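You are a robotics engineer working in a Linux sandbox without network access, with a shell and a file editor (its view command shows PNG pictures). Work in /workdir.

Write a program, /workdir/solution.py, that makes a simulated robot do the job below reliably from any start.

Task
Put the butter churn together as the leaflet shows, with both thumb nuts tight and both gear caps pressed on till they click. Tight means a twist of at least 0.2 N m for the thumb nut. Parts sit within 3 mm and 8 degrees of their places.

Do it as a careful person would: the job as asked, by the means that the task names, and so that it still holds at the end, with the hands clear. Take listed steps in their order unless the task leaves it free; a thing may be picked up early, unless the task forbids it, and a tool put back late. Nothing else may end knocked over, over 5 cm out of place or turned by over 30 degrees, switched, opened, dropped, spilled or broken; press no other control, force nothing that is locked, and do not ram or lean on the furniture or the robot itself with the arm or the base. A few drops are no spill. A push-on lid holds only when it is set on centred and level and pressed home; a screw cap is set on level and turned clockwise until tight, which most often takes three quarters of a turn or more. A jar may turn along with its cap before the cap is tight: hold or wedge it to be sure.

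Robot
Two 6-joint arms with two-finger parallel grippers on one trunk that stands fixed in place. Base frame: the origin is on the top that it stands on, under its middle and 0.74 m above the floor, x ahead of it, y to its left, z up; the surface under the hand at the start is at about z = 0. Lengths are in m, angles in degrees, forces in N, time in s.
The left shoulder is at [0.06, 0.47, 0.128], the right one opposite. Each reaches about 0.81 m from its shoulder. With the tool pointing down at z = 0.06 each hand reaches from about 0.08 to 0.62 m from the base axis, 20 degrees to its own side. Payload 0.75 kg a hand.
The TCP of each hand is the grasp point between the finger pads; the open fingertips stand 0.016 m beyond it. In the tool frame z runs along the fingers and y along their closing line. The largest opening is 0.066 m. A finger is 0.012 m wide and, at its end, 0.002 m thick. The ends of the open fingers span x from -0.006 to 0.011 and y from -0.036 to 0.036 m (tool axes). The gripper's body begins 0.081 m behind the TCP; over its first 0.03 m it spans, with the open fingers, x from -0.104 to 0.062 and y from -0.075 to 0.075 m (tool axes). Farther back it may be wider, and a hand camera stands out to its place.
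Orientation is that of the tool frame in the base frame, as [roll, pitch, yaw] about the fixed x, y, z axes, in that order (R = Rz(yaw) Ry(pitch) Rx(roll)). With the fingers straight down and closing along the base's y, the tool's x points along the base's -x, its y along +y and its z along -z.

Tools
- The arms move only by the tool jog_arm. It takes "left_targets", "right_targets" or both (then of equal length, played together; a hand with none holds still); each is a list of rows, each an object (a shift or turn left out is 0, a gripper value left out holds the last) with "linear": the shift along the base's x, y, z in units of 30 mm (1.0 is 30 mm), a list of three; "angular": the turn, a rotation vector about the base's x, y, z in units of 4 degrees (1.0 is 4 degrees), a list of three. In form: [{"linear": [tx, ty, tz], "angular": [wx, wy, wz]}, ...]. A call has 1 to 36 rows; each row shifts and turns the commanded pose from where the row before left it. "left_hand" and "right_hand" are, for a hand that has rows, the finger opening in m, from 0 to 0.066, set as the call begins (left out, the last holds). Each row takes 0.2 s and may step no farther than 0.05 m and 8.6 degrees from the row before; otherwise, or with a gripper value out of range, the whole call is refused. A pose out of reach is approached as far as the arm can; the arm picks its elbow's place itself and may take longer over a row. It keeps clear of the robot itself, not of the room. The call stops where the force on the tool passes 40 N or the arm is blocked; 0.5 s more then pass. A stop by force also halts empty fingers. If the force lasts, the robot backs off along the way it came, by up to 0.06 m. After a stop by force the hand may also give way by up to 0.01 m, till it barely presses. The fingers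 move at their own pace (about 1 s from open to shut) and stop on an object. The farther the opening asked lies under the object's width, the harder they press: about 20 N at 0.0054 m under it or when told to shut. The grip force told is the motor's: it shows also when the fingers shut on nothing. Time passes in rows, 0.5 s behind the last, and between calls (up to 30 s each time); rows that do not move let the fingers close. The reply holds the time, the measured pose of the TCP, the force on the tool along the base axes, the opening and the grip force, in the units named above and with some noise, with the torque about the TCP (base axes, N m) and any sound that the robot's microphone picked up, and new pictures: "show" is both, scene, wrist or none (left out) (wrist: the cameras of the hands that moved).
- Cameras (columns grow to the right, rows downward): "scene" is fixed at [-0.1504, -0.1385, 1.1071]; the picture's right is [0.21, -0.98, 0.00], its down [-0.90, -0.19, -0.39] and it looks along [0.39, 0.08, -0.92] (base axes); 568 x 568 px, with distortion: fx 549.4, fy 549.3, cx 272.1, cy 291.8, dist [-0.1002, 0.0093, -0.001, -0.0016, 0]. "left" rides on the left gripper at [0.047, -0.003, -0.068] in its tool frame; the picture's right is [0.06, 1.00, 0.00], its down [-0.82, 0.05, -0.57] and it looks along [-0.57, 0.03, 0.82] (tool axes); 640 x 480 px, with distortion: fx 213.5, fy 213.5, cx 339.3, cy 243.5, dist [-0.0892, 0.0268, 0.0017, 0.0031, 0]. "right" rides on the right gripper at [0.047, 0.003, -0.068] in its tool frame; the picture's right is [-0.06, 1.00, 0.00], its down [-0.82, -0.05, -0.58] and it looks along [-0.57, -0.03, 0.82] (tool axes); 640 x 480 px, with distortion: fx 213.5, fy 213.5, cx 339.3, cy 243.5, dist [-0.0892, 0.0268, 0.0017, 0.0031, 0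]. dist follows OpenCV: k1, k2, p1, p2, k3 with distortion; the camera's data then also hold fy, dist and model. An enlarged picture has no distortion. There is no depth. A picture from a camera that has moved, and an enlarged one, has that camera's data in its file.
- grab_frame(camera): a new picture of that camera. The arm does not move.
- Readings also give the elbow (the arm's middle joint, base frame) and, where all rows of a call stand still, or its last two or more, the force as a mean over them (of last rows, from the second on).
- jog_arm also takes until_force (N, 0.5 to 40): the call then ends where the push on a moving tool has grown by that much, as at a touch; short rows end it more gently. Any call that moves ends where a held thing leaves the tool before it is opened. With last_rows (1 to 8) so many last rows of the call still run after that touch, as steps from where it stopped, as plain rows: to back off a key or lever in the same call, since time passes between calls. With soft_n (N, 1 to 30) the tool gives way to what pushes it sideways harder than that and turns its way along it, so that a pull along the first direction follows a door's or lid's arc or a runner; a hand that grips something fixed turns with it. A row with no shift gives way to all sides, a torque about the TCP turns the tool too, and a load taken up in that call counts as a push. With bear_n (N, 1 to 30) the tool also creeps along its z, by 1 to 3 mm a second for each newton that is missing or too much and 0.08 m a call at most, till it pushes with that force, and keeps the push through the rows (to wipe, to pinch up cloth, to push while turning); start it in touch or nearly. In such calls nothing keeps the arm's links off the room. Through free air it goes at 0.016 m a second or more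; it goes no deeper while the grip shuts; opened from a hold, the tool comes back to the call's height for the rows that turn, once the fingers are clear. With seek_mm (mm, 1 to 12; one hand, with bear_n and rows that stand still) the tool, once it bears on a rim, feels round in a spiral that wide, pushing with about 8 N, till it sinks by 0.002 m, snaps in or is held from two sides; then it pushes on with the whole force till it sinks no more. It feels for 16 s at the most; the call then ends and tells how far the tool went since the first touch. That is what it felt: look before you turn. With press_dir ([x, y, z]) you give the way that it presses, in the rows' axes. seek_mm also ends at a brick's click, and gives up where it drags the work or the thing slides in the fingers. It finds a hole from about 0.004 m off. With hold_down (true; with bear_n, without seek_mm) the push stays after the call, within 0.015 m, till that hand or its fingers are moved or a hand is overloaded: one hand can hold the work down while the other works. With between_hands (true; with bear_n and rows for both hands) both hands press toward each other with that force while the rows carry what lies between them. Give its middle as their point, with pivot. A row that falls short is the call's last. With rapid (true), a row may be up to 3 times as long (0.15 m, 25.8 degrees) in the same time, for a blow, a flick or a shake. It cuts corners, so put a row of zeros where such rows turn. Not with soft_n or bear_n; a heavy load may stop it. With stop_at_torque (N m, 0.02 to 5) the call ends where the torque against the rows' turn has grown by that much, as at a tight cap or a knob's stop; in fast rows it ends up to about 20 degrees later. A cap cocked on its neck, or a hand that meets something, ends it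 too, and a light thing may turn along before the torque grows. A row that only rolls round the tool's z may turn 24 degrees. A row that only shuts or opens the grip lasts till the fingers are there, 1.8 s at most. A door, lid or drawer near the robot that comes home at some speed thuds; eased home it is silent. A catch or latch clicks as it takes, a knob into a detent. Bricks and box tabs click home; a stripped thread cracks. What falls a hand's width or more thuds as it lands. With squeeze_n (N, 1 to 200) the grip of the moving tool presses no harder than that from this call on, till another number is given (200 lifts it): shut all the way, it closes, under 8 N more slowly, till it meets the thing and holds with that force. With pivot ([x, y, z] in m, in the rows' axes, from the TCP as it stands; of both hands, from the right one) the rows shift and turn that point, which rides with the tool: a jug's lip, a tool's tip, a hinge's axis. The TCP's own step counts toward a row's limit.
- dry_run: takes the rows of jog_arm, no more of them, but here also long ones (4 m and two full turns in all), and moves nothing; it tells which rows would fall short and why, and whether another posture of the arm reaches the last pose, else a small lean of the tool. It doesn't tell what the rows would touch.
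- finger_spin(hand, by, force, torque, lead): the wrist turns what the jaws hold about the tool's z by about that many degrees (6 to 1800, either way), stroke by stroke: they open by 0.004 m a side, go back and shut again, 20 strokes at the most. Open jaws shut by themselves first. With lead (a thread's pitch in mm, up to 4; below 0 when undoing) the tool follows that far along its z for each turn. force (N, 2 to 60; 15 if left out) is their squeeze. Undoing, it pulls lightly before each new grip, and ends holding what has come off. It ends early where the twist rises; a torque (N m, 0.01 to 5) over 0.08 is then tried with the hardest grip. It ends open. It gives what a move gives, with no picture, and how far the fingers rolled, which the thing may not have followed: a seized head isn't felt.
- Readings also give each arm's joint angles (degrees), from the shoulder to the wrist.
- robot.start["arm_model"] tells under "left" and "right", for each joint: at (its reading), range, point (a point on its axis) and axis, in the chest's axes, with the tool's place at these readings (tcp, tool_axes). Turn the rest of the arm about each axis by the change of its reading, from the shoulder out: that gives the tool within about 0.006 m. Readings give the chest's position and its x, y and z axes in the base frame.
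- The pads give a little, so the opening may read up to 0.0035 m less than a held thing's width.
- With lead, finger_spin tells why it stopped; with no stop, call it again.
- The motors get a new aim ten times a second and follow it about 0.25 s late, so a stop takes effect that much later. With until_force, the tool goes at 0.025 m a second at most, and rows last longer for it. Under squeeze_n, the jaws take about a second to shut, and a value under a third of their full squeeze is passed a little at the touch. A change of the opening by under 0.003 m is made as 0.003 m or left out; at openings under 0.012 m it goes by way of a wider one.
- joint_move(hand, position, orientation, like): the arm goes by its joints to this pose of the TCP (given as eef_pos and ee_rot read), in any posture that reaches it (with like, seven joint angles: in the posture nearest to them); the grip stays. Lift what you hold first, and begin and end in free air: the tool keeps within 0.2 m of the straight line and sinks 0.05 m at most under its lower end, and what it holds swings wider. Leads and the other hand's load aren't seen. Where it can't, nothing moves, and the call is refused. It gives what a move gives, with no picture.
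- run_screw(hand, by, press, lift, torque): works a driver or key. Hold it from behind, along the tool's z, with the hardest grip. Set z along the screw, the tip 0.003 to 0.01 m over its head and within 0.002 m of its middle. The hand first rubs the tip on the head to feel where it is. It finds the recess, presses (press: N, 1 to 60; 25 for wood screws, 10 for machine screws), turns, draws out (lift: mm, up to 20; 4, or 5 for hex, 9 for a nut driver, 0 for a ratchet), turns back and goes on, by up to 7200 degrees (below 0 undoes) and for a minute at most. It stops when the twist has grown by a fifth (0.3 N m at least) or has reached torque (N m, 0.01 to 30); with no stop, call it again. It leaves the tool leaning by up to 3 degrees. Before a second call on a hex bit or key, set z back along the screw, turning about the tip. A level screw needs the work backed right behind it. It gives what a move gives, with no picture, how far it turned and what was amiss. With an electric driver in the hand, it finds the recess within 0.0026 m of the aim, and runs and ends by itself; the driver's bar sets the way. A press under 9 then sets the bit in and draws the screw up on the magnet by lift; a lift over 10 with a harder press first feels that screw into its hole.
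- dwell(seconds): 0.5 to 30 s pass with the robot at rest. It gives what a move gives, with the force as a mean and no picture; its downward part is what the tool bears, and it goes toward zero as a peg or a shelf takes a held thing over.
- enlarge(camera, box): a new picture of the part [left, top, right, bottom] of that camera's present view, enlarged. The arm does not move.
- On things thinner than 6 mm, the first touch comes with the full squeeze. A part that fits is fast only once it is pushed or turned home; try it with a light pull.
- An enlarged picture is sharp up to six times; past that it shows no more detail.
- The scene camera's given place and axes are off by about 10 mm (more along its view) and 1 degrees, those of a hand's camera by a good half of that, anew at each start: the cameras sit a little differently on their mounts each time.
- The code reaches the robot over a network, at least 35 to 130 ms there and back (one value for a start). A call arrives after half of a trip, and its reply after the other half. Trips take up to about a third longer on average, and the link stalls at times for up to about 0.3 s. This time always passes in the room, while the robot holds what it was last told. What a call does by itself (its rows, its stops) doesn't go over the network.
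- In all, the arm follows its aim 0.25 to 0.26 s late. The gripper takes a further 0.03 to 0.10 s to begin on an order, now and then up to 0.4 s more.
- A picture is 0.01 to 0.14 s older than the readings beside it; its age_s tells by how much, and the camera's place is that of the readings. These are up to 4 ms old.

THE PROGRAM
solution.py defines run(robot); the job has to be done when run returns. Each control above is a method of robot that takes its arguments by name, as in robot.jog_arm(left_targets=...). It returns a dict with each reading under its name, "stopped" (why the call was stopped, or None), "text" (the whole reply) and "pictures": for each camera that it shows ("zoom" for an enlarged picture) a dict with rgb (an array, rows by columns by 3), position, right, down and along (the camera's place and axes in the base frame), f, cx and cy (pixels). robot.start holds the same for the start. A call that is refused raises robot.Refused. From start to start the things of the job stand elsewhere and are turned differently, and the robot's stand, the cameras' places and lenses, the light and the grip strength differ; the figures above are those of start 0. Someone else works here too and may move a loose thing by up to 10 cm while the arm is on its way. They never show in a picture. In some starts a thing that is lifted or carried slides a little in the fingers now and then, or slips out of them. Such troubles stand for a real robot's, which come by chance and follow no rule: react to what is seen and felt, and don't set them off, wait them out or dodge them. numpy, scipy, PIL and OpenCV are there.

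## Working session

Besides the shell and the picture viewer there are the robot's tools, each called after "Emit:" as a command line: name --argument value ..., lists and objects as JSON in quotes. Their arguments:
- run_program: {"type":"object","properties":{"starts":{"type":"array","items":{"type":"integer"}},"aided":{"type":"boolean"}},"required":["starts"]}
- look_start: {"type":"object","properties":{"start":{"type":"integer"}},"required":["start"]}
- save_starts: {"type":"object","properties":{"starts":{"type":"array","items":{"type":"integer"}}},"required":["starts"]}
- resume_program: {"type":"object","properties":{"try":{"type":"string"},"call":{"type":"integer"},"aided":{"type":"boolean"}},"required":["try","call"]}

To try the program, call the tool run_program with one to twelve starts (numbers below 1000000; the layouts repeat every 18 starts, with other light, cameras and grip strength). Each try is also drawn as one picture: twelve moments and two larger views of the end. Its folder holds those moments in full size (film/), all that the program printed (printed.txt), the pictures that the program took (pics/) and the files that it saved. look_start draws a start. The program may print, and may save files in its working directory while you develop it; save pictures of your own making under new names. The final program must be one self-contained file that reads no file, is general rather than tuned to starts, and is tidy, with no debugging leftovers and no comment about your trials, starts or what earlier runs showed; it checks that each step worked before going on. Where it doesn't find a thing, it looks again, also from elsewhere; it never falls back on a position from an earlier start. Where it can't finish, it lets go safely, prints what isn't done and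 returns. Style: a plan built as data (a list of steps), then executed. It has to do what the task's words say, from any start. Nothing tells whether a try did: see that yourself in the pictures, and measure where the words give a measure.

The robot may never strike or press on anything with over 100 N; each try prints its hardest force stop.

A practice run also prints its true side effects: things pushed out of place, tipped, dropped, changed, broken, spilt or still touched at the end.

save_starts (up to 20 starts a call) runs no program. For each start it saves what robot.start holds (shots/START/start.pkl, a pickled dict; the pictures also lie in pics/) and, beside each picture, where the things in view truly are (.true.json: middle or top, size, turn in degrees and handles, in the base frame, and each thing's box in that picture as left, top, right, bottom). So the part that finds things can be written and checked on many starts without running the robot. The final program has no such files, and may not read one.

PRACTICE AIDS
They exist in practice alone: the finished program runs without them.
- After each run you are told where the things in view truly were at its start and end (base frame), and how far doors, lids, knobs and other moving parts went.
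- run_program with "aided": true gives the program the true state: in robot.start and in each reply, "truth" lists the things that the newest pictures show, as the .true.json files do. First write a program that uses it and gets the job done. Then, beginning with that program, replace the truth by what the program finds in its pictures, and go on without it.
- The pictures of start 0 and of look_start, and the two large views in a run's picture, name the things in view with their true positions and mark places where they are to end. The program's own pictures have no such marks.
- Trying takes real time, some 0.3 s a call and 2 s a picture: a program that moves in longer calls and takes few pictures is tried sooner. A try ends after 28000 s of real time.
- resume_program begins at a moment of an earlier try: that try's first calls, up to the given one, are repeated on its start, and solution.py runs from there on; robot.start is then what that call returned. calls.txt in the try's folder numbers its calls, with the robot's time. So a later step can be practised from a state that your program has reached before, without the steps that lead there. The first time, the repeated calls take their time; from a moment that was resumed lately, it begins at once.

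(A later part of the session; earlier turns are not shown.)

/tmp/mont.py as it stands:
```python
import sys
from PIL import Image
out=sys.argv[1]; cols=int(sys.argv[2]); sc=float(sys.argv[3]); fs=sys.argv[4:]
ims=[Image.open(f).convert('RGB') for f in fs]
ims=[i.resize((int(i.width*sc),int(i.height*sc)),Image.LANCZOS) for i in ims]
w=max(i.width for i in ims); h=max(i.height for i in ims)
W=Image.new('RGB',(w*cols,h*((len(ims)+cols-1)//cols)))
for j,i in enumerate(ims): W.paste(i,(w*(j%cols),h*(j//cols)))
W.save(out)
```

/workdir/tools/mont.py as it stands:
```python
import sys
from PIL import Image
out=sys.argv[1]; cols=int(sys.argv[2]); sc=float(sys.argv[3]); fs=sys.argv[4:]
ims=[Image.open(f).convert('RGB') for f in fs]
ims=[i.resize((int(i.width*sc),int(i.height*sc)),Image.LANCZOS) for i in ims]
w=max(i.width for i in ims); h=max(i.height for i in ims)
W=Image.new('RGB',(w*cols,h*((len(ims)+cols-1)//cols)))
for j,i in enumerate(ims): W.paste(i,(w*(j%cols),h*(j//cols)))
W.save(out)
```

Emit:
run_program --starts '[100,101,102,103,104,105,106,107,108,109]'

```text
start 100: the program ran to its end; ended at 2084 s after 1472 calls; force stops 0; side effects: none; picture: runs/039_start100/film.png
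truly, at the start (base frame, m): churn stand middle [0.313, -0.045, 0.072], turned -92.0 degrees; dasher shaft middle [0.413, 0.319, 0.081], turned -91.0 degrees; churn paddle middle [0.278, 0.299, 0.023], turned -91.0 degrees; churn paddle middle [0.231, 0.168, 0.023], turned 49.0 degrees; paddle spacer middle [0.349, 0.164, 0.019], turned 140.0 degrees; churn lid middle [0.453, -0.376, 0.031], turned -169.0 degrees; shaft bushing middle [0.204, 0.057, 0.008], turned -7.0 degrees; small gear middle [0.092, -0.224, 0.006], turned -77.0 degrees; crank wheel middle [0.284, -0.423, 0.035], turned 172.0 degrees; gear cap middle [0.473, -0.002, 0.007], turned -66.0 degrees; thumb nut middle [0.439, -0.226, 0.019], turned 158.0 degrees; gear cap middle [0.205, 0.366, 0.007], turned -159.0 degrees; thumb nut middle [0.164, -0.259, 0.007], turned -17.0 degrees; dasher board middle [0.337, 0.236, 0.018], turned -91.0 degrees; lid board middle [0.358, -0.315, 0.006], turned -90.0 degrees; churn leaflet middle [0.632, -0.034, 0.133], turned -89.0 degrees
truly, at the end (base frame, m): churn stand middle [0.312, -0.042, 0.072], turned -91.0 degrees; churn paddle middle [0.312, -0.043, 0.097], turned -176.0 degrees; churn paddle middle [0.313, -0.042, 0.061], turned 92.0 degrees; paddle spacer middle [0.312, -0.043, 0.079], turned 128.0 degrees; churn lid middle [0.313, -0.043, 0.137], turned -91.0 degrees; shaft bushing middle [0.312, -0.043, 0.126], turned -3.0 degrees; small gear middle [0.312, -0.043, 0.14], turned -91.0 degrees; crank wheel middle [0.368, -0.044, 0.158], turned -92.0 degrees; gear cap middle [0.312, -0.043, 0.155], turned -53.0 degrees; thumb nut middle [0.314, 0.036, 0.133], turned 166.0 degrees; gear cap middle [0.368, -0.044, 0.155], turned -22.0 degrees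; thumb nut middle [0.311, -0.12, 0.133], turned -23.0 degrees; napkin middle [0.383, 0.61, 0.022], its own corners [[0.381, 0.504, 0.001], [0.323, 0.572, 0.001], [0.449, 0.689, 0.001], [0.407, 0.615, 0.043]], 23% lying open; blue t-shirt middle [0.338, -0.666, 0.028], its own corners (two of the hem, then the upper outer ends) [[0.275, -0.648, 0.002], [0.304, -0.735, 0.002], [0.334, -0.762, 0.001], [0.294, -0.584, 0.001]], the middle of its top edge [0.438, -0.687, 0.002], 20% lying open; sachet middle [0.138, -0.67, 0.011], turned -90.0 degrees; lid board middle [0.358, -0.315, 0.006], turned -90.0 degrees
done: stand the shaft in the jar's bearing
setback (slide a paddle onto the shaft): the paddle is not where it was seen
done: slide a paddle onto the shaft
done: slide the spacer onto the shaft
done: slide the other paddle onto the shaft
setback (set the lid onto the posts): a part slipped out of the right hand
done: set the lid onto the posts
done: set a thumb nut onto the left post
done: tighten the left thumb nut
done: set the other thumb nut onto the right post
done: tighten the right thumb nut
done: slide the bushing into the lid
done: set the small gear onto the shaft
setback (set the crank wheel onto the lid's axle): a part slipped out of the right hand
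done: set the crank wheel onto the lid's axle
done: set a gear cap onto the shaft
done: press the shaft's cap home
done: set the other gear cap onto the axle
done: press the axle's cap home

start 101: the program ran to its end; ended at 1780 s after 1361 calls; force stops 0; side effects: none; picture: runs/039_start101/film.png
truly, at the start (base frame, m): churn stand middle [0.315, -0.04, 0.072], turned -92.0 degrees; dasher shaft middle [0.413, 0.32, 0.081], turned -90.0 degrees; churn paddle middle [0.278, 0.298, 0.023], turned -90.0 degrees; churn paddle middle [0.278, 0.172, 0.023], turned -90.0 degrees; paddle spacer middle [0.192, 0.259, 0.007], turned 115.0 degrees; churn lid middle [0.425, -0.371, 0.031], turned -180.0 degrees; shaft bushing middle [0.202, 0.006, 0.008], turned 112.0 degrees; small gear middle [0.254, -0.241, 0.018], turned -132.0 degrees; crank wheel middle [0.158, -0.288, 0.023], turned -23.0 degrees; gear cap middle [0.392, 0.396, 0.007], turned -71.0 degrees; thumb nut middle [0.264, -0.477, 0.007], turned -109.0 degrees; gear cap middle [0.264, 0.396, 0.007], turned 104.0 degrees; thumb nut middle [0.316, -0.191, 0.019], turned 176.0 degrees; dasher board middle [0.338, 0.235, 0.018], turned -90.0 degrees; lid board middle [0.358, -0.315, 0.006], turned -90.0 degrees; churn leaflet middle [0.627, -0.062, 0.133], turned -90.0 degrees
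truly, at the end (base frame, m): churn stand middle [0.312, -0.042, 0.072], turned -96.0 degrees; dasher shaft middle [0.312, -0.042, 0.091], turned -96.0 degrees; churn paddle middle [0.312, -0.042, 0.097], turned 175.0 degrees; churn paddle middle [0.312, -0.042, 0.061], turned 84.0 degrees; paddle spacer middle [0.312, -0.043, 0.079], turned 6.0 degrees; churn lid middle [0.313, -0.043, 0.137], turned -96.0 degrees; shaft bushing middle [0.312, -0.042, 0.126], turned 114.0 degrees; small gear middle [0.312, -0.042, 0.14], turned 173.0 degrees; crank wheel middle [0.367, -0.049, 0.158], turned -96.0 degrees; gear cap middle [0.367, -0.048, 0.155], turned 179.0 degrees; thumb nut middle [0.304, -0.119, 0.133], turned -81.0 degrees; gear cap middle [0.312, -0.042, 0.155], turned -176.0 degrees; thumb nut middle [0.321, 0.036, 0.133], turned 173.0 degrees; blue t-shirt middle [0.338, -0.666, 0.028], its own corners (two of the hem, then the upper outer ends) [[0.275, -0.648, 0.002], [0.304, -0.735, 0.002], [0.334, -0.762, 0.001], [0.294, -0.584, 0.001]], the middle of its top edge [0.438, -0.687, 0.002], 20% lying open; napkin middle [0.383, 0.61, 0.022], its own corners [[0.382, 0.504, 0.001], [0.323, 0.572, 0.001], [0.45, 0.689, 0.001], [0.407, 0.615, 0.043]], 23% lying open; sachet middle [0.138, -0.67, 0.011], turned -90.0 degrees
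done: stand the shaft in the jar's bearing
done: slide a paddle onto the shaft
done: slide the spacer onto the shaft
done: slide the other paddle onto the shaft
setback (set the lid onto the posts): a part slipped out of the right hand
done: set the lid onto the posts
done: set a thumb nut onto the left post
done: tighten the left thumb nut
done: set the other thumb nut onto the right post
done: tighten the right thumb nut
done: slide the bushing into the lid
done: set the small gear onto the shaft
done: set the crank wheel onto the lid's axle
done: set a gear cap onto the shaft
done: press the shaft's cap home
done: set the other gear cap onto the axle
done: press the axle's cap home

start 102: the program ran to its end; ended at 1867 s after 1377 calls; force stops 0; side effects: none; picture: runs/039_start102/film.png
truly, at the start (base frame, m): churn stand middle [0.268, 0.01, 0.072], turned -90.0 degrees; dasher shaft middle [0.347, 0.372, 0.081], turned -84.0 degrees; churn paddle middle [0.215, 0.338, 0.023], turned -84.0 degrees; churn paddle middle [0.308, 0.204, 0.023], turned -148.0 degrees; paddle spacer middle [0.113, 0.211, 0.007], turned -170.0 degrees; churn lid middle [0.354, -0.211, 0.031], turned 92.0 degrees; shaft bushing middle [0.16, 0.095, 0.008], turned -112.0 degrees; small gear middle [0.327, -0.472, 0.006], turned 38.0 degrees; crank wheel middle [0.11, -0.162, 0.023], turned 125.0 degrees; gear cap middle [0.378, 0.303, 0.019], turned 143.0 degrees; thumb nut middle [0.228, -0.384, 0.019], turned 91.0 degrees; gear cap middle [0.376, 0.055, 0.007], turned -112.0 degrees; thumb nut middle [0.255, -0.315, 0.019], turned 108.0 degrees; dasher board middle [0.281, 0.281, 0.018], turned -84.0 degrees; churn leaflet middle [0.568, 0.002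, 0.133], turned -91.0 degrees; lid board middle [0.298, -0.256, 0.006], turned -87.0 degrees
truly, at the end (base frame, m): churn stand middle [0.264, 0.006, 0.072], turned -89.0 degrees; dasher shaft middle [0.264, 0.006, 0.091], turned 180.0 degrees; churn paddle middle [0.264, 0.006, 0.061], turned -180.0 degrees; churn lid middle [0.264, 0.005, 0.137], turned -89.0 degrees; shaft bushing middle [0.264, 0.006, 0.126], turned -125.0 degrees; small gear middle [0.264, 0.006, 0.14], turned 88.0 degrees; crank wheel middle [0.319, 0.006, 0.158], turned -89.0 degrees; gear cap middle [0.319, 0.006, 0.155], turned 101.0 degrees; thumb nut middle [0.265, -0.072, 0.133], turned 107.0 degrees; gear cap middle [0.264, 0.006, 0.155], turned -114.0 degrees; thumb nut middle [0.263, 0.084, 0.133], turned 113.0 degrees; blue t-shirt middle [0.288, -0.616, 0.028], its own corners (two of the hem, then the upper outer ends) [[0.225, -0.598, 0.002], [0.254, -0.685, 0.002], [0.284, -0.712, 0.001], [0.244, -0.534, 0.001]], the middle of its top edge [0.388, -0.637, 0.002], 20% lying open; napkin middle [0.333, 0.66, 0.022], its own corners [[0.332, 0.554, 0.001], [0.273, 0.622, 0.001], [0.4, 0.739, 0.001], [0.357, 0.665, 0.043]], 23% lying open; sachet middle [0.088, -0.62, 0.011], turned -90.0 degrees; dasher board middle [0.28, 0.281, 0.018], turned -84.0 degrees; lid board middle [0.298, -0.256, 0.006], turned -87.0 degrees
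setback (stand the shaft in the jar's bearing): the shaft is not on its seat
done: stand the shaft in the jar's bearing
done: slide a paddle onto the shaft
done: slide the spacer onto the shaft
done: slide the other paddle onto the shaft
done: set the lid onto the posts
done: set a thumb nut onto the left post
done: tighten the left thumb nut
done: set the other thumb nut onto the right post
done: tighten the right thumb nut
done: slide the bushing into the lid
setback (set the small gear onto the shaft): a part slipped out of the right hand
done: set the small gear onto the shaft
done: set the crank wheel onto the lid's axle
done: set a gear cap onto the shaft
done: press the shaft's cap home
done: set the other gear cap onto the axle
done: press the axle's cap home

start 103: the program ran to its end; ended at 1817 s after 1479 calls; force stops 0; side effects: none; picture: runs/039_start103/film.png
truly, at the start (base frame, m): churn stand middle [0.29, 0.003, 0.072], turned -90.0 degrees; dasher shaft middle [0.359, 0.379, 0.081], turned -84.0 degrees; churn paddle middle [0.226, 0.344, 0.023], turned -84.0 degrees; churn paddle middle [0.213, 0.218, 0.023], turned -166.0 degrees; paddle spacer middle [0.119, 0.241, 0.007], turned -20.0 degrees; churn lid middle [0.395, -0.354, 0.031], turned 35.0 degrees; shaft bushing middle [0.328, 0.146, 0.008], turned 20.0 degrees; small gear middle [0.065, -0.192, 0.006], turned -55.0 degrees; crank wheel middle [0.203, -0.267, 0.035], turned 143.0 degrees; gear cap middle [0.416, 0.017, 0.007], turned -35.0 degrees; thumb nut middle [0.13, -0.363, 0.007], turned 57.0 degrees; gear cap middle [0.415, 0.362, 0.007], turned -109.0 degrees; thumb nut middle [0.198, -0.441, 0.007], turned -90.0 degrees; churn leaflet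 middle [0.584, 0.037, 0.133], turned -90.0 degrees; dasher board middle [0.292, 0.287, 0.018], turned -84.0 degrees; lid board middle [0.308, -0.265, 0.006], turned -90.0 degrees
truly, at the end (base frame, m): churn stand middle [0.287, 0.002, 0.072], turned -91.0 degrees; dasher shaft middle [0.287, 0.001, 0.091], turned -91.0 degrees; churn paddle middle [0.287, 0.001, 0.097], turned 177.0 degrees; churn paddle middle [0.287, 0.001, 0.061], turned 179.0 degrees; paddle spacer middle [0.287, 0.002, 0.079], turned -148.0 degrees; churn lid middle [0.287, 0.001, 0.137], turned -90.0 degrees; shaft bushing middle [0.287, 0.001, 0.126], turned 55.0 degrees; small gear middle [0.287, 0.001, 0.14], turned -93.0 degrees; crank wheel middle [0.343, 0.001, 0.158], turned -89.0 degrees; gear cap middle [0.287, 0.001, 0.155], turned -4.0 degrees; thumb nut middle [0.288, 0.08, 0.133], turned -120.0 degrees; gear cap middle [0.342, 0.001, 0.155], turned -168.0 degrees; thumb nut middle [0.286, -0.076, 0.133], turned -179.0 degrees; blue t-shirt middle [0.288, -0.616, 0.028], its own corners (two of the hem, then the upper outer ends) [[0.225, -0.598, 0.002], [0.254, -0.685, 0.002], [0.284, -0.712, 0.001], [0.244, -0.534, 0.001]], the middle of its top edge [0.388, -0.637, 0.002], 20% lying open; napkin middle [0.333, 0.66, 0.022], its own corners [[0.332, 0.554, 0.001], [0.273, 0.622, 0.001], [0.4, 0.739, 0.001], [0.357, 0.665, 0.043]], 23% lying open; sachet middle [0.088, -0.62, 0.011], turned -90.0 degrees
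done: stand the shaft in the jar's bearing
done: slide a paddle onto the shaft
done: slide the spacer onto the shaft
setback (slide the other paddle onto the shaft): a part slipped out of the left hand
done: slide the other paddle onto the shaft
done: set the lid onto the posts
done: set a thumb nut onto the left post
done: tighten the left thumb nut
done: set the other thumb nut onto the right post
done: tighten the right thumb nut
done: slide the bushing into the lid
done: set the small gear onto the shaft
done: set the crank wheel onto the lid's axle
done: set a gear cap onto the shaft
done: press the shaft's cap home
done: set the other gear cap onto the axle
done: press the axle's cap home

start 104: the program ran to its end; ended at 1661 s after 1211 calls; force stops 0; side effects: none; picture: runs/039_start104/film.png
truly, at the start (base frame, m): churn stand middle [0.318, -0.24, 0.072], turned -90.0 degrees; dasher shaft middle [0.394, 0.112, 0.081], turned -88.0 degrees; churn paddle middle [0.26, 0.086, 0.023], turned -88.0 degrees; churn paddle middle [0.21, -0.048, 0.023], turned 97.0 degrees; paddle spacer middle [0.211, -0.183, 0.007], turned -24.0 degrees; churn lid middle [0.423, -0.515, 0.031], turned -90.0 degrees; shaft bushing middle [0.368, -0.021, 0.02], turned 169.0 degrees; small gear middle [0.426, -0.376, 0.014], turned -51.0 degrees; crank wheel middle [0.156, -0.624, 0.023], turned 61.0 degrees; gear cap middle [0.49, 0.038, 0.007], turned 97.0 degrees; thumb nut middle [0.257, -0.545, 0.019], turned 160.0 degrees; gear cap middle [0.43, -0.139, 0.007], turned 170.0 degrees; thumb nut middle [0.192, -0.349, 0.007], turned -104.0 degrees; dasher board middle [0.322, 0.025, 0.018], turned -88.0 degrees; lid board middle [0.358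, -0.515, 0.006], turned -90.0 degrees; churn leaflet middle [0.603, -0.24, 0.133], turned -90.0 degrees
truly, at the end (base frame, m): churn stand middle [0.316, -0.241, 0.072], turned -90.0 degrees; dasher shaft middle [0.316, -0.241, 0.091], turned 179.0 degrees; churn paddle middle [0.316, -0.241, 0.097], turned -92.0 degrees; churn paddle middle [0.316, -0.241, 0.061], turned 88.0 degrees; paddle spacer middle [0.316, -0.242, 0.079], turned 45.0 degrees; churn lid middle [0.318, -0.241, 0.137], turned -90.0 degrees; shaft bushing middle [0.316, -0.241, 0.126], turned 133.0 degrees; small gear middle [0.316, -0.241, 0.14], turned -1.0 degrees; crank wheel middle [0.372, -0.241, 0.158], turned -89.0 degrees; gear cap middle [0.373, -0.241, 0.155], turned 22.0 degrees; thumb nut middle [0.317, -0.319, 0.133], turned -147.0 degrees; gear cap middle [0.316, -0.241, 0.155], turned 154.0 degrees; thumb nut middle [0.316, -0.163, 0.133], turned 60.0 degrees; lid board middle [0.358, -0.515, 0.006], turned -90.0 degrees; napkin middle [0.383, 0.41, 0.022], its own corners [[0.382, 0.304, 0.001], [0.323, 0.372, 0.001], [0.449, 0.489, 0.001], [0.407, 0.415, 0.043]], 23% lying open; blue t-shirt middle [0.338, -0.866, 0.028], its own corners (two of the hem, then the upper outer ends) [[0.275, -0.848, 0.002], [0.304, -0.935, 0.002], [0.334, -0.962, 0.001], [0.294, -0.784, 0.001]], the middle of its top edge [0.438, -0.887, 0.002], 20% lying open
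done: stand the shaft in the jar's bearing
done: slide a paddle onto the shaft
done: slide the spacer onto the shaft
setback (slide the other paddle onto the shaft): the paddle is not where it was seen
done: slide the other paddle onto the shaft
done: set the lid onto the posts
done: set a thumb nut onto the left post
done: tighten the left thumb nut
done: set the other thumb nut onto the right post
done: tighten the right thumb nut
done: slide the bushing into the lid
done: set the small gear onto the shaft
done: set the crank wheel onto the lid's axle
done: set a gear cap onto the shaft
done: press the shaft's cap home
done: set the other gear cap onto the axle
done: press the axle's cap home

start 105: the program ran to its end; ended at 2084 s after 1488 calls; force stops 0; side effects: none; picture: runs/039_start105/film.png
truly, at the start (base frame, m): churn stand middle [0.274, -0.056, 0.072], turned -85.0 degrees; dasher shaft middle [0.358, 0.305, 0.081], turned -91.0 degrees; churn paddle middle [0.222, 0.285, 0.023], turned -91.0 degrees; churn paddle middle [0.097, 0.145, 0.011], turned 40.0 degrees; paddle spacer middle [0.312, 0.184, 0.019], turned 34.0 degrees; churn lid middle [0.404, -0.379, 0.031], turned -10.0 degrees; shaft bushing middle [0.262, 0.098, 0.02], turned -84.0 degrees; small gear middle [0.29, -0.239, 0.018], turned -5.0 degrees; crank wheel middle [0.209, -0.498, 0.023], turned -119.0 degrees; gear cap middle [0.389, 0.237, 0.019], turned 62.0 degrees; thumb nut middle [0.261, -0.329, 0.019], turned 75.0 degrees; gear cap middle [0.381, 0.078, 0.008], turned 178.0 degrees; thumb nut middle [0.396, -0.207, 0.019], turned 107.0 degrees; dasher board middle [0.282, 0.221, 0.018], turned -91.0 degrees; churn leaflet middle [0.575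, -0.052, 0.133], turned -91.0 degrees; lid board middle [0.308, -0.315, 0.006], turned -90.0 degrees
truly, at the end (base frame, m): churn stand middle [0.276, -0.055, 0.072], turned -88.0 degrees; churn paddle middle [0.276, -0.055, 0.061], turned 3.0 degrees; churn lid middle [0.277, -0.055, 0.137], turned -87.0 degrees; shaft bushing middle [0.276, -0.055, 0.126], turned -88.0 degrees; small gear middle [0.277, -0.055, 0.14], turned 4.0 degrees; crank wheel middle [0.332, -0.053, 0.158], turned -89.0 degrees; gear cap middle [0.332, -0.053, 0.155], turned 144.0 degrees; thumb nut middle [0.279, -0.133, 0.133], turned 81.0 degrees; gear cap middle [0.276, -0.055, 0.155], turned -75.0 degrees; thumb nut middle [0.273, 0.023, 0.133], turned 113.0 degrees; napkin middle [0.333, 0.61, 0.022], its own corners [[0.331, 0.504, 0.001], [0.273, 0.572, 0.001], [0.399, 0.689, 0.001], [0.357, 0.615, 0.043]], 23% lying open; blue t-shirt middle [0.288, -0.666, 0.028], its own corners (two of the hem, then the upper outer ends) [[0.225, -0.648, 0.002], [0.254, -0.735, 0.002], [0.284, -0.762, 0.001], [0.244, -0.584, 0.001]], the middle of its top edge [0.388, -0.687, 0.002], 20% lying open; sachet middle [0.088, -0.67, 0.011], turned -90.0 degrees; lid board middle [0.308, -0.315, 0.006], turned -90.0 degrees; dasher board middle [0.28, 0.222, 0.018], turned -90.0 degrees
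done: stand the shaft in the jar's bearing
done: slide a paddle onto the shaft
setback (slide the spacer onto the shaft): the spacer is not where it was seen
done: slide the spacer onto the shaft
done: slide the other paddle onto the shaft
done: set the lid onto the posts
done: set a thumb nut onto the left post
done: tighten the left thumb nut
done: set the other thumb nut onto the right post
done: tighten the right thumb nut
done: slide the bushing into the lid
setback (set the small gear onto the shaft): a part slipped out of the right hand
done: set the small gear onto the shaft
done: set the crank wheel onto the lid's axle
done: set a gear cap onto the shaft
done: press the shaft's cap home
setback (set the other gear cap onto the axle): a part slipped out of the left hand
done: set the other gear cap onto the axle
done: press the axle's cap home

start 106: the program ran to its end; ended at 1666 s after 1407 calls; force stops 0; side effects: none; picture: runs/039_start106/film.png
truly, at the start (base frame, m): churn stand middle [0.303, -0.048, 0.072], turned -77.0 degrees; dasher shaft middle [0.403, 0.326, 0.081], turned -91.0 degrees; churn paddle middle [0.267, 0.307, 0.023], turned -91.0 degrees; churn paddle middle [0.187, 0.162, 0.019], turned 38.0 degrees; paddle spacer middle [0.364, 0.347, 0.019], turned -151.0 degrees; churn lid middle [0.451, -0.418, 0.031], turned -156.0 degrees; shaft bushing middle [0.33, 0.196, 0.02], turned -91.0 degrees; small gear middle [0.126, -0.12, 0.006], turned -179.0 degrees; crank wheel middle [0.244, -0.369, 0.035], turned -123.0 degrees; gear cap middle [0.403, 0.283, 0.019], turned 60.0 degrees; thumb nut middle [0.203, -0.468, 0.007], turned -3.0 degrees; gear cap middle [0.484, 0.327, 0.007], turned 66.0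 degrees; thumb nut middle [0.41, -0.203, 0.019], turned -107.0 degrees; dasher board middle [0.326, 0.243, 0.018], turned -91.0 degrees; churn leaflet middle [0.621, -0.031, 0.133], turned -90.0 degrees; lid board middle [0.358, -0.315, 0.006], turned -90.0 degrees
truly, at the end (base frame, m): churn stand middle [0.299, -0.049, 0.072], turned -77.0 degrees; dasher shaft middle [0.299, -0.049, 0.091], turned -167.0 degrees; churn paddle middle [0.299, -0.049, 0.097], turned -167.0 degrees; churn paddle middle [0.299, -0.049, 0.061], turned 13.0 degrees; paddle spacer middle [0.299, -0.049, 0.079], turned -137.0 degrees; churn lid middle [0.299, -0.049, 0.137], turned -77.0 degrees; shaft bushing middle [0.299, -0.049, 0.126], turned -136.0 degrees; small gear middle [0.299, -0.049, 0.14], turned -78.0 degrees; crank wheel middle [0.353, -0.038, 0.158], turned -79.0 degrees; gear cap middle [0.299, -0.049, 0.155], turned 75.0 degrees; thumb nut middle [0.316, -0.125, 0.133], turned 62.0 degrees; gear cap middle [0.353, -0.037, 0.155], turned 65.0 degrees; thumb nut middle [0.282, 0.027, 0.133], turned 124.0 degrees; blue t-shirt middle [0.338, -0.666, 0.028], its own corners (two of the hem, then the upper outer ends) [[0.275, -0.648, 0.002], [0.304, -0.735, 0.002], [0.334, -0.762, 0.001], [0.294, -0.584, 0.001]], the middle of its top edge [0.438, -0.687, 0.002], 20% lying open; napkin middle [0.383, 0.61, 0.022], its own corners [[0.382, 0.504, 0.001], [0.323, 0.572, 0.001], [0.45, 0.689, 0.001], [0.407, 0.615, 0.043]], 23% lying open; sachet middle [0.138, -0.67, 0.011], turned -90.0 degrees
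done: stand the shaft in the jar's bearing
done: slide a paddle onto the shaft
done: slide the spacer onto the shaft
done: slide the other paddle onto the shaft
done: set the lid onto the posts
done: set a thumb nut onto the left post
done: tighten the left thumb nut
done: set the other thumb nut onto the right post
done: tighten the right thumb nut
done: slide the bushing into the lid
done: set the small gear onto the shaft
done: set the crank wheel onto the lid's axle
done: set a gear cap onto the shaft
done: press the shaft's cap home
done: set the other gear cap onto the axle
done: press the axle's cap home

start 107: the program ran to its end; ended at 1903 s after 1439 calls; force stops 0; side effects: none; picture: runs/039_start107/film.png
truly, at the start (base frame, m): churn stand middle [0.278, 0.0, 0.072], turned -81.0 degrees; dasher shaft middle [0.363, 0.37, 0.081], turned -90.0 degrees; churn paddle middle [0.228, 0.348, 0.023], turned -90.0 degrees; churn paddle middle [0.113, 0.231, 0.011], turned 0.0 degrees; paddle spacer middle [0.258, 0.208, 0.019], turned 125.0 degrees; churn lid middle [0.352, -0.241, 0.031], turned 86.0 degrees; shaft bushing middle [0.322, 0.232, 0.02], turned -157.0 degrees; small gear middle [0.065, -0.307, 0.006], turned -121.0 degrees; crank wheel middle [0.271, -0.457, 0.023], turned -170.0 degrees; gear cap middle [0.432, 0.404, 0.007], turned 153.0 degrees; thumb nut middle [0.213, -0.218, 0.019], turned -4.0 degrees; gear cap middle [0.347, 0.173, 0.019], turned 20.0 degrees; thumb nut middle [0.201, -0.309, 0.019], turned 11.0 degrees; churn leaflet middle [0.562, -0.006, 0.133], turned -90.0 degrees; dasher board middle [0.288, 0.285, 0.018], turned -90.0 degrees; lid board middle [0.308, -0.265, 0.006], turned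 -90.0 degrees
truly, at the end (base frame, m): churn stand middle [0.281, 0.008, 0.072], turned -84.0 degrees; churn paddle middle [0.281, 0.007, 0.061], turned 95.0 degrees; churn lid middle [0.281, 0.007, 0.137], turned -85.0 degrees; shaft bushing middle [0.281, 0.007, 0.126], turned 154.0 degrees; small gear middle [0.281, 0.007, 0.14], turned 5.0 degrees; crank wheel middle [0.336, 0.012, 0.158], turned -85.0 degrees; gear cap middle [0.336, 0.012, 0.155], turned 103.0 degrees; thumb nut middle [0.273, 0.085, 0.133], turned 82.0 degrees; gear cap middle [0.281, 0.008, 0.155], turned -37.0 degrees; thumb nut middle [0.288, -0.07, 0.133], turned 0.0 degrees; blue t-shirt middle [0.288, -0.616, 0.028], its own corners (two of the hem, then the upper outer ends) [[0.225, -0.598, 0.002], [0.254, -0.685, 0.002], [0.284, -0.712, 0.001], [0.244, -0.534, 0.001]], the middle of its top edge [0.388, -0.637, 0.002], 20% lying open; napkin middle [0.333, 0.66, 0.022], its own corners [[0.332, 0.554, 0.001], [0.273, 0.622, 0.001], [0.4, 0.739, 0.001], [0.357, 0.665, 0.043]], 23% lying open; sachet middle [0.088, -0.62, 0.011], turned -90.0 degrees; dasher board middle [0.288, 0.285, 0.018], turned -90.0 degrees; lid board middle [0.308, -0.265, 0.006], turned -90.0 degrees
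done: stand the shaft in the jar's bearing
done: slide a paddle onto the shaft
setback (slide the spacer onto the shaft): a part slipped out of the left hand
done: slide the spacer onto the shaft
done: slide the other paddle onto the shaft
setback (set the lid onto the posts): a part slipped out of the right hand
done: set the lid onto the posts
done: set a thumb nut onto the left post
done: tighten the left thumb nut
done: set the other thumb nut onto the right post
done: tighten the right thumb nut
done: slide the bushing into the lid
done: set the small gear onto the shaft
done: set the crank wheel onto the lid's axle
setback (set a gear cap onto the shaft): a part slipped out of the left hand
done: set a gear cap onto the shaft
done: press the shaft's cap home
done: set the other gear cap onto the axle
done: press the axle's cap home

start 108: the program ran to its end; ended at 1728 s after 1359 calls; force stops 0; side effects: none; picture: runs/039_start108/film.png
truly, at the start (base frame, m): churn stand middle [0.27, 0.002, 0.072], turned -81.0 degrees; dasher shaft middle [0.363, 0.37, 0.081], turned -90.0 degrees; churn paddle middle [0.228, 0.348, 0.023], turned -90.0 degrees; churn paddle middle [0.243, 0.194, 0.023], turned -140.0 degrees; paddle spacer middle [0.148, 0.175, 0.007], turned 23.0 degrees; churn lid middle [0.373, -0.265, 0.031], turned -90.0 degrees; shaft bushing middle [0.149, 0.253, 0.008], turned -172.0 degrees; small gear middle [0.287, -0.478, 0.006], turned -157.0 degrees; crank wheel middle [0.126, -0.208, 0.029], turned 130.0 degrees; gear cap middle [0.405, 0.142, 0.007], turned -63.0 degrees; thumb nut middle [0.107, -0.344, 0.007], turned 23.0 degrees; gear cap middle [0.395, 0.432, 0.007], turned 152.0 degrees; thumb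 nut middle [0.232, -0.181, 0.019], turned -153.0 degrees; dasher board middle [0.288, 0.285, 0.018], turned -90.0 degrees; churn leaflet middle [0.558, 0.012, 0.133], turned -90.0 degrees; lid board middle [0.308, -0.265, 0.006], turned -90.0 degrees
truly, at the end (base frame, m): churn stand middle [0.27, -0.004, 0.072], turned -80.0 degrees; dasher shaft middle [0.27, -0.005, 0.091], turned -170.0 degrees; churn paddle middle [0.27, -0.004, 0.097], turned 9.0 degrees; churn paddle middle [0.27, -0.005, 0.061], turned -170.0 degrees; paddle spacer middle [0.27, -0.004, 0.079], turned -40.0 degrees; churn lid middle [0.271, -0.005, 0.137], turned -80.0 degrees; shaft bushing middle [0.27, -0.005, 0.126], turned -73.0 degrees; small gear middle [0.27, -0.004, 0.14], turned 10.0 degrees; crank wheel middle [0.325, 0.005, 0.158], turned -80.0 degrees; gear cap middle [0.27, -0.005, 0.155], turned -69.0 degrees; thumb nut middle [0.284, -0.081, 0.133], turned -151.0 degrees; gear cap middle [0.325, 0.005, 0.155], turned 9.0 degrees; thumb nut middle [0.257, 0.073, 0.133], turned -106.0 degrees; blue t-shirt middle [0.288, -0.616, 0.028], its own corners (two of the hem, then the upper outer ends) [[0.225, -0.598, 0.002], [0.254, -0.685, 0.002], [0.284, -0.712, 0.001], [0.244, -0.534, 0.001]], the middle of its top edge [0.388, -0.637, 0.002], 20% lying open; napkin middle [0.333, 0.66, 0.022], its own corners [[0.332, 0.554, 0.001], [0.273, 0.622, 0.001], [0.4, 0.739, 0.001], [0.357, 0.665, 0.043]], 23% lying open; sachet middle [0.088, -0.62, 0.011], turned -90.0 degrees
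done: stand the shaft in the jar's bearing
done: slide a paddle onto the shaft
setback (slide the spacer onto the shaft): the spacer is not where it was seen
setback (slide the spacer onto the shaft): a part slipped out of the left hand
done: slide the spacer onto the shaft
done: slide the other paddle onto the shaft
done: set the lid onto the posts
done: set a thumb nut onto the left post
done: tighten the left thumb nut
done: set the other thumb nut onto the right post
done: tighten the right thumb nut
done: slide the bushing into the lid
done: set the small gear onto the shaft
done: set the crank wheel onto the lid's axle
done: set a gear cap onto the shaft
done: press the shaft's cap home
done: set the other gear cap onto the axle
done: press the axle's cap home

start 109: the program ran to its end; ended at 2077 s after 1686 calls; force stops 0; side effects: none; picture: runs/039_start109/film.png
truly, at the start (base frame, m): churn stand middle [0.325, -0.051, 0.072], turned -86.0 degrees; dasher shaft middle [0.413, 0.32, 0.081], turned -90.0 degrees; churn paddle middle [0.278, 0.298, 0.023], turned -90.0 degrees; churn paddle middle [0.205, 0.177, 0.02], turned 67.0 degrees; paddle spacer middle [0.328, 0.094, 0.012], turned 2.0 degrees; churn lid middle [0.419, -0.336, 0.031], turned -89.0 degrees; shaft bushing middle [0.387, 0.246, 0.02], turned 159.0 degrees; small gear middle [0.451, -0.054, 0.006], turned 40.0 degrees; crank wheel middle [0.219, -0.491, 0.031], turned -148.0 degrees; gear cap middle [0.477, 0.396, 0.007], turned 162.0 degrees; thumb nut middle [0.34, -0.215, 0.019], turned 81.0 degrees; gear cap middle [0.452, 0.269, 0.019], turned 93.0 degrees; thumb nut middle [0.36, -0.484, 0.007], turned 39.0 degrees; dasher board middle [0.338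, 0.235, 0.018], turned -90.0 degrees; lid board middle [0.355, -0.338, 0.006], turned -89.0 degrees; churn leaflet middle [0.621, -0.059, 0.133], turned -92.0 degrees
truly, at the end (base frame, m): churn stand middle [0.323, -0.051, 0.072], turned -85.0 degrees; dasher shaft middle [0.324, -0.051, 0.091], turned 171.0 degrees; churn paddle middle [0.324, -0.051, 0.097], turned 172.0 degrees; churn paddle middle [0.324, -0.051, 0.061], turned 84.0 degrees; paddle spacer middle [0.324, -0.051, 0.079], turned 75.0 degrees; churn lid middle [0.325, -0.05, 0.137], turned -85.0 degrees; shaft bushing middle [0.324, -0.051, 0.126], turned 98.0 degrees; small gear middle [0.324, -0.051, 0.14], turned 75.0 degrees; crank wheel middle [0.379, -0.046, 0.158], turned -75.0 degrees; gear cap middle [0.38, -0.046, 0.155], turned -120.0 degrees; thumb nut middle [0.317, 0.027, 0.133], turned 54.0 degrees; gear cap middle [0.324, -0.051, 0.155], turned 25.0 degrees; thumb nut middle [0.33, -0.129, 0.133], turned 163.0 degrees; blue t-shirt middle [0.338, -0.666, 0.028], its own corners (two of the hem, then the upper outer ends) [[0.275, -0.648, 0.002], [0.304, -0.735, 0.002], [0.334, -0.762, 0.001], [0.294, -0.584, 0.001]], the middle of its top edge [0.438, -0.687, 0.002], 20% lying open; napkin middle [0.383, 0.61, 0.022], its own corners [[0.381, 0.504, 0.001], [0.323, 0.572, 0.001], [0.449, 0.689, 0.001], [0.407, 0.615, 0.043]], 23% lying open; sachet middle [0.138, -0.67, 0.011], turned -90.0 degrees
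done: stand the shaft in the jar's bearing
done: slide a paddle onto the shaft
done: slide the spacer onto the shaft
done: slide the other paddle onto the shaft
done: set the lid onto the posts
done: set a thumb nut onto the left post
done: tighten the left thumb nut
done: set the other thumb nut onto the right post
done: tighten the right thumb nut
setback (slide the bushing into the lid): the bushing is not where it was seen
done: slide the bushing into the lid
setback (set the small gear onto the shaft): the small gear is not where it was seen
setback (set the small gear onto the shaft): the small gear is not where it was seen
done: set the small gear onto the shaft
done: set the crank wheel onto the lid's axle
done: set a gear cap onto the shaft
done: press the shaft's cap home
done: set the other gear cap onto the axle
done: press the axle's cap home
```

View /workdir/runs/039_start109/film.png

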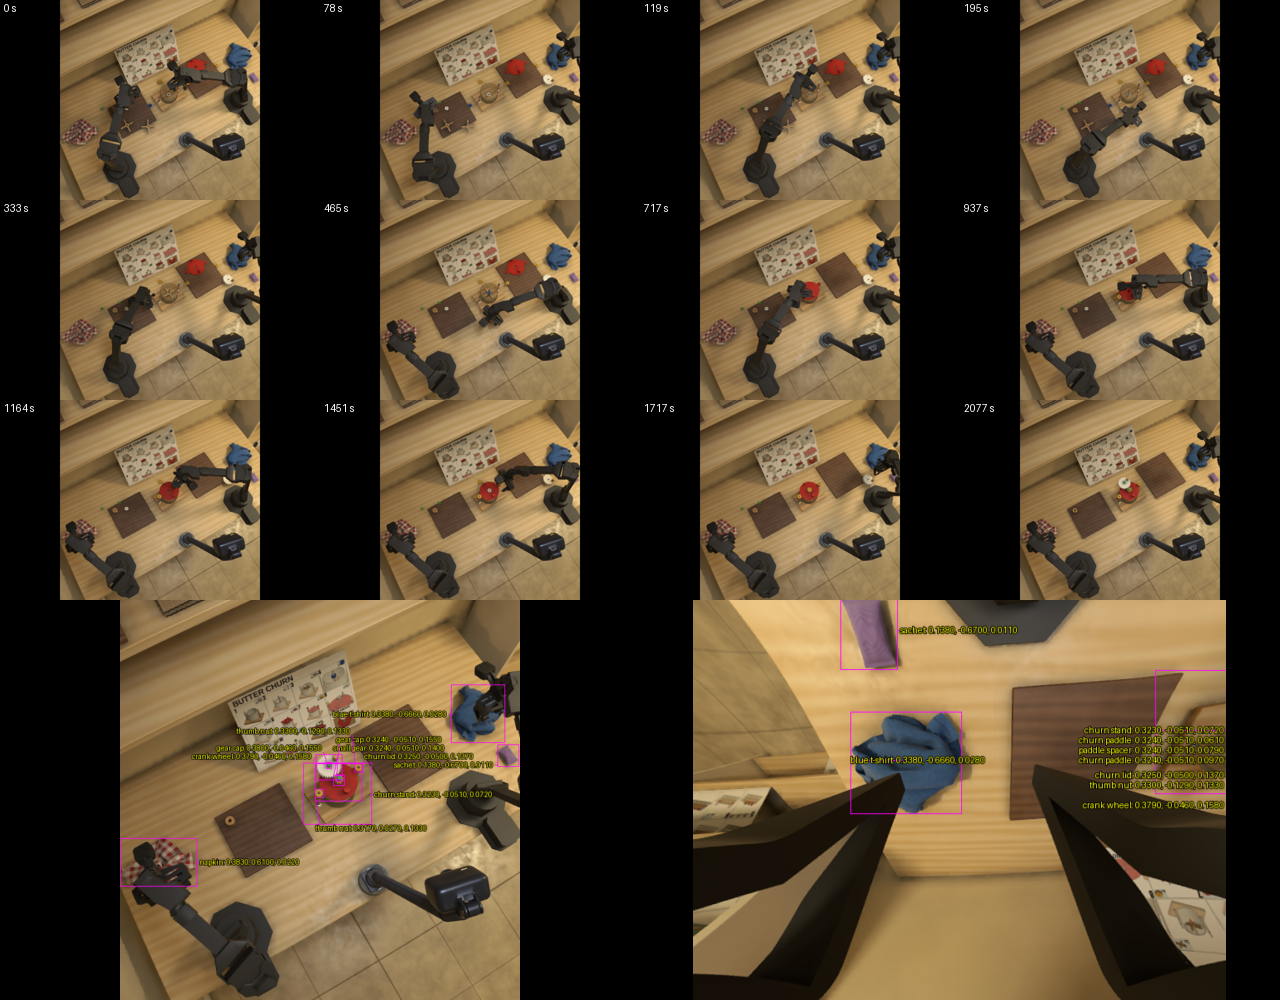

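```bash
cd /workdir; ls runs/039_start109 runs/039_start109/film; ls runs/039_start109/pics | wc -l; ls runs/039_start109/pics | grep png | tail -70 | tr '\n' ' '; grep -v jog_arm runs/039_start109/calls.txt | grep -v dry_run | tail -70 | tr '\n' ';'
```

```text
runs/039_start109:
calls.txt
film
film.png
pics
printed.txt
solution.py

runs/039_start109/film:
00_0s.png
01_78s.png
02_119s.png
03_195s.png
04_333s.png
05_465s.png
06_717s.png
07_937s.png
08_1164s.png
09_1451s.png
10_1717s.png
11_2077s.png
498
524_zoom.png 526_zoom.png 527_zoom.png 531_zoom.png 533_zoom.png 546_zoom.png 550_zoom.png 552_zoom.png 554_zoom.png 556_zoom.png 578_zoom.png 580_zoom.png 581_zoom.png 586_zoom.png 588_zoom.png 589_zoom.png 600_zoom.png 614_zoom.png 629_zoom.png 642_zoom.png 652_zoom.png 668_zoom.png 679_zoom.png 688_zoom.png 702_zoom.png 716_zoom.png 727_zoom.png 743_zoom.png 745_zoom.png 746_zoom.png 750_zoom.png 752_zoom.png 764_zoom.png 767_zoom.png 769_zoom.png 772_zoom.png 774_zoom.png 803_zoom.png 805_zoom.png 806_zoom.png 819_zoom.png 828_zoom.png 841_zoom.png 850_zoom.png 861_zoom.png 872_zoom.png 886_zoom.png 902_zoom.png 912_zoom.png 927_zoom.png 942_zoom.png 958_zoom.png 960_zoom.png 961_zoom.png 965_zoom.png 967_zoom.png 970_left.png 972_left.png 974_left.png 976_left.png 978_left.png 980_left.png 982_left.png 985_right.png 987_right.png 989_right.png 991_right.png 994_right.png 996_right.png 998_right.png 1066 1486.0 s grab_frame;1068 1488.2 s grab_frame;1070 1490.4 s grab_frame;1072 1492.9 s grab_frame;1074 1494.9 s grab_frame;1076 1496.9 s grab_frame;1079 1501.3 s grab_frame;1081 1503.1 s grab_frame;1083 1505.3 s grab_frame;1085 1507.3 s grab_frame;1087 1509.7 s grab_frame;1089 1511.7 s grab_frame;1091 1513.7 s grab_frame;1094 1551.2 s enlarge;1096 1553.7 s enlarge;1109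 1576.3 s enlarge;1112 1581.9 s enlarge;1114 1584.0 s enlarge;1116 1585.6 s enlarge;1118 1588.2 s enlarge;1150 1613.6 s enlarge;1152 1615.2 s enlarge;1153 1615.3 s enlarge;1292 1679.0 s enlarge;1294 1681.5 s enlarge;1440 1742.5 s enlarge;1443 1746.7 s enlarge;1463 1768.3 s enlarge;1465 1771.5 s enlarge;1481 1790.0 s enlarge;1484 1795.7 s enlarge;1486 1798.1 s enlarge;1488 1799.3 s enlarge;1490 1802.8 s enlarge;1515 1820.9 s enlarge;1519 1826.5 s enlarge;1521 1829.5 s enlarge;1522 1829.6 s enlarge;1526 1846.0 s enlarge;1528 1847.6 s enlarge;1540 1860.6 s enlarge;1543 1866.6 s enlarge;1545 1868.2 s enlarge;1547 1871.4 s enlarge;1549 1876.3 s enlarge;1569 1893.1 s enlarge;1571 1894.7 s enlarge;1572 1894.8 s enlarge;1576 1914.5 s enlarge;1578 1917.0 s enlarge;1579 1917.1 s enlarge;1597 1940.8 s enlarge;1599 1943.2 s enlarge;1600 1943.3 s enlarge;1604 1961.2 s enlarge;1606 1963.4 s enlarge;1618 1978.7 s enlarge;1621 1985.5 s enlarge;1623 1988.7 s enlarge;1625 1992.0 s enlarge;1627 1995.2 s enlarge;1651 2014.3 s enlarge;1653 2017.5 s enlarge;1654 2017.5 s enlarge;1658 2035.4 s enlarge;1660 2036.8 s enlarge;1661 2036.9 s enlarge;1682 2063.9 s enlarge;1684 2065.3 s enlarge;1685 2065.4 s enlarge;
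```

```bash
cd /workdir/runs/039_start109/pics && python3 /workdir/tools/mont.py /tmp/m109.png 4 0.55 1153_zoom.png 1486_zoom.png 1515_zoom.png 1522_zoom.png 1572_zoom.png 1579_zoom.png 1600_zoom.png 1654_zoom.png 1661_zoom.png 1685_zoom.png 1488_zoom.png 1152_zoom.png; ls | grep -E '^1[0-9]{3}.*png' | tr '\n' ' '; sed -n '1150,1300p' ../calls.txt | awk '{print $4}' | uniq -c
```

```text
1002_zoom.png 1004_zoom.png 1015_zoom.png 1019_zoom.png 1021_zoom.png 1023_zoom.png 1025_zoom.png 1072_zoom.png 1074_zoom.png 1075_zoom.png 1080_zoom.png 1082_zoom.png 1085_left.png 1087_left.png 1089_left.png 1091_left.png 1093_left.png 1095_left.png 1097_left.png 1100_right.png 1102_right.png 1104_right.png 1106_right.png 1108_right.png 1110_right.png 1112_right.png 1116_zoom.png 1118_zoom.png 1121_left.png 1123_left.png 1125_left.png 1127_left.png 1129_left.png 1131_left.png 1133_left.png 1136_right.png 1138_right.png 1140_right.png 1142_right.png 1144_right.png 1146_right.png 1148_right.png 1152_zoom.png 1154_zoom.png 1167_zoom.png 1170_zoom.png 1172_zoom.png 1174_zoom.png 1176_zoom.png 1208_zoom.png 1210_zoom.png 1211_zoom.png 1351_zoom.png 1353_zoom.png 1500_zoom.png 1503_zoom.png 1523_zoom.png 1525_zoom.png 1541_zoom.png 1544_zoom.png 1546_zoom.png 1548_zoom.png 1550_zoom.png 1576_zoom.png 1580_zoom.png 1582_zoom.png 1583_zoom.png 1587_zoom.png 1589_zoom.png 1601_zoom.png 1604_zoom.png 1606_zoom.png 1608_zoom.png 1610_zoom.png 1630_zoom.png 1632_zoom.png 1633_zoom.png 1638_zoom.png 1640_zoom.png 1641_zoom.png 1659_zoom.png 1661_zoom.png 1662_zoom.png 1666_zoom.png 1668_zoom.png 1680_zoom.png 1683_zoom.png 1685_zoom.png 1687_zoom.png 1689_zoom.png 1714_zoom.png 1716_zoom.png 1717_zoom.png 1721_zoom.png 1723_zoom.png 1724_zoom.png 1745_zoom.png 1747_zoom.png 1748_zoom.png       1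 enlarge
      1 jog_arm
      2 enlarge
    135 dry_run
      1 jog_arm
      1 dry_run
      1 jog_arm
      1 enlarge
      1 jog_arm
      1 enlarge
      6 dry_runTraceback (most recent call last):
  File "/workdir/tools/mont.py", line 4, in <module>
    ims=[Image.open(f).convert('RGB') for f in fs]
         ~~~~~~~~~~^^^
    fp = builtins.open(filename, "rb")
FileNotFoundError: [Errno 2] No such file or directory: '1153_zoom.png'
```

View /tmp/m109.png

```text
The path /tmp/m109.png does not exist. Please provide a valid path.
```

```bash
cd /workdir/runs/039_start109/pics && python3 /workdir/tools/mont.py /tmp/m109.png 4 0.55 1211_zoom.png 1546_zoom.png 1548_zoom.png 1576_zoom.png 1580_zoom.png 1583_zoom.png 1633_zoom.png 1641_zoom.png 1662_zoom.png 1717_zoom.png 1724_zoom.png 1748_zoom.png
```

```text
(no output)
```

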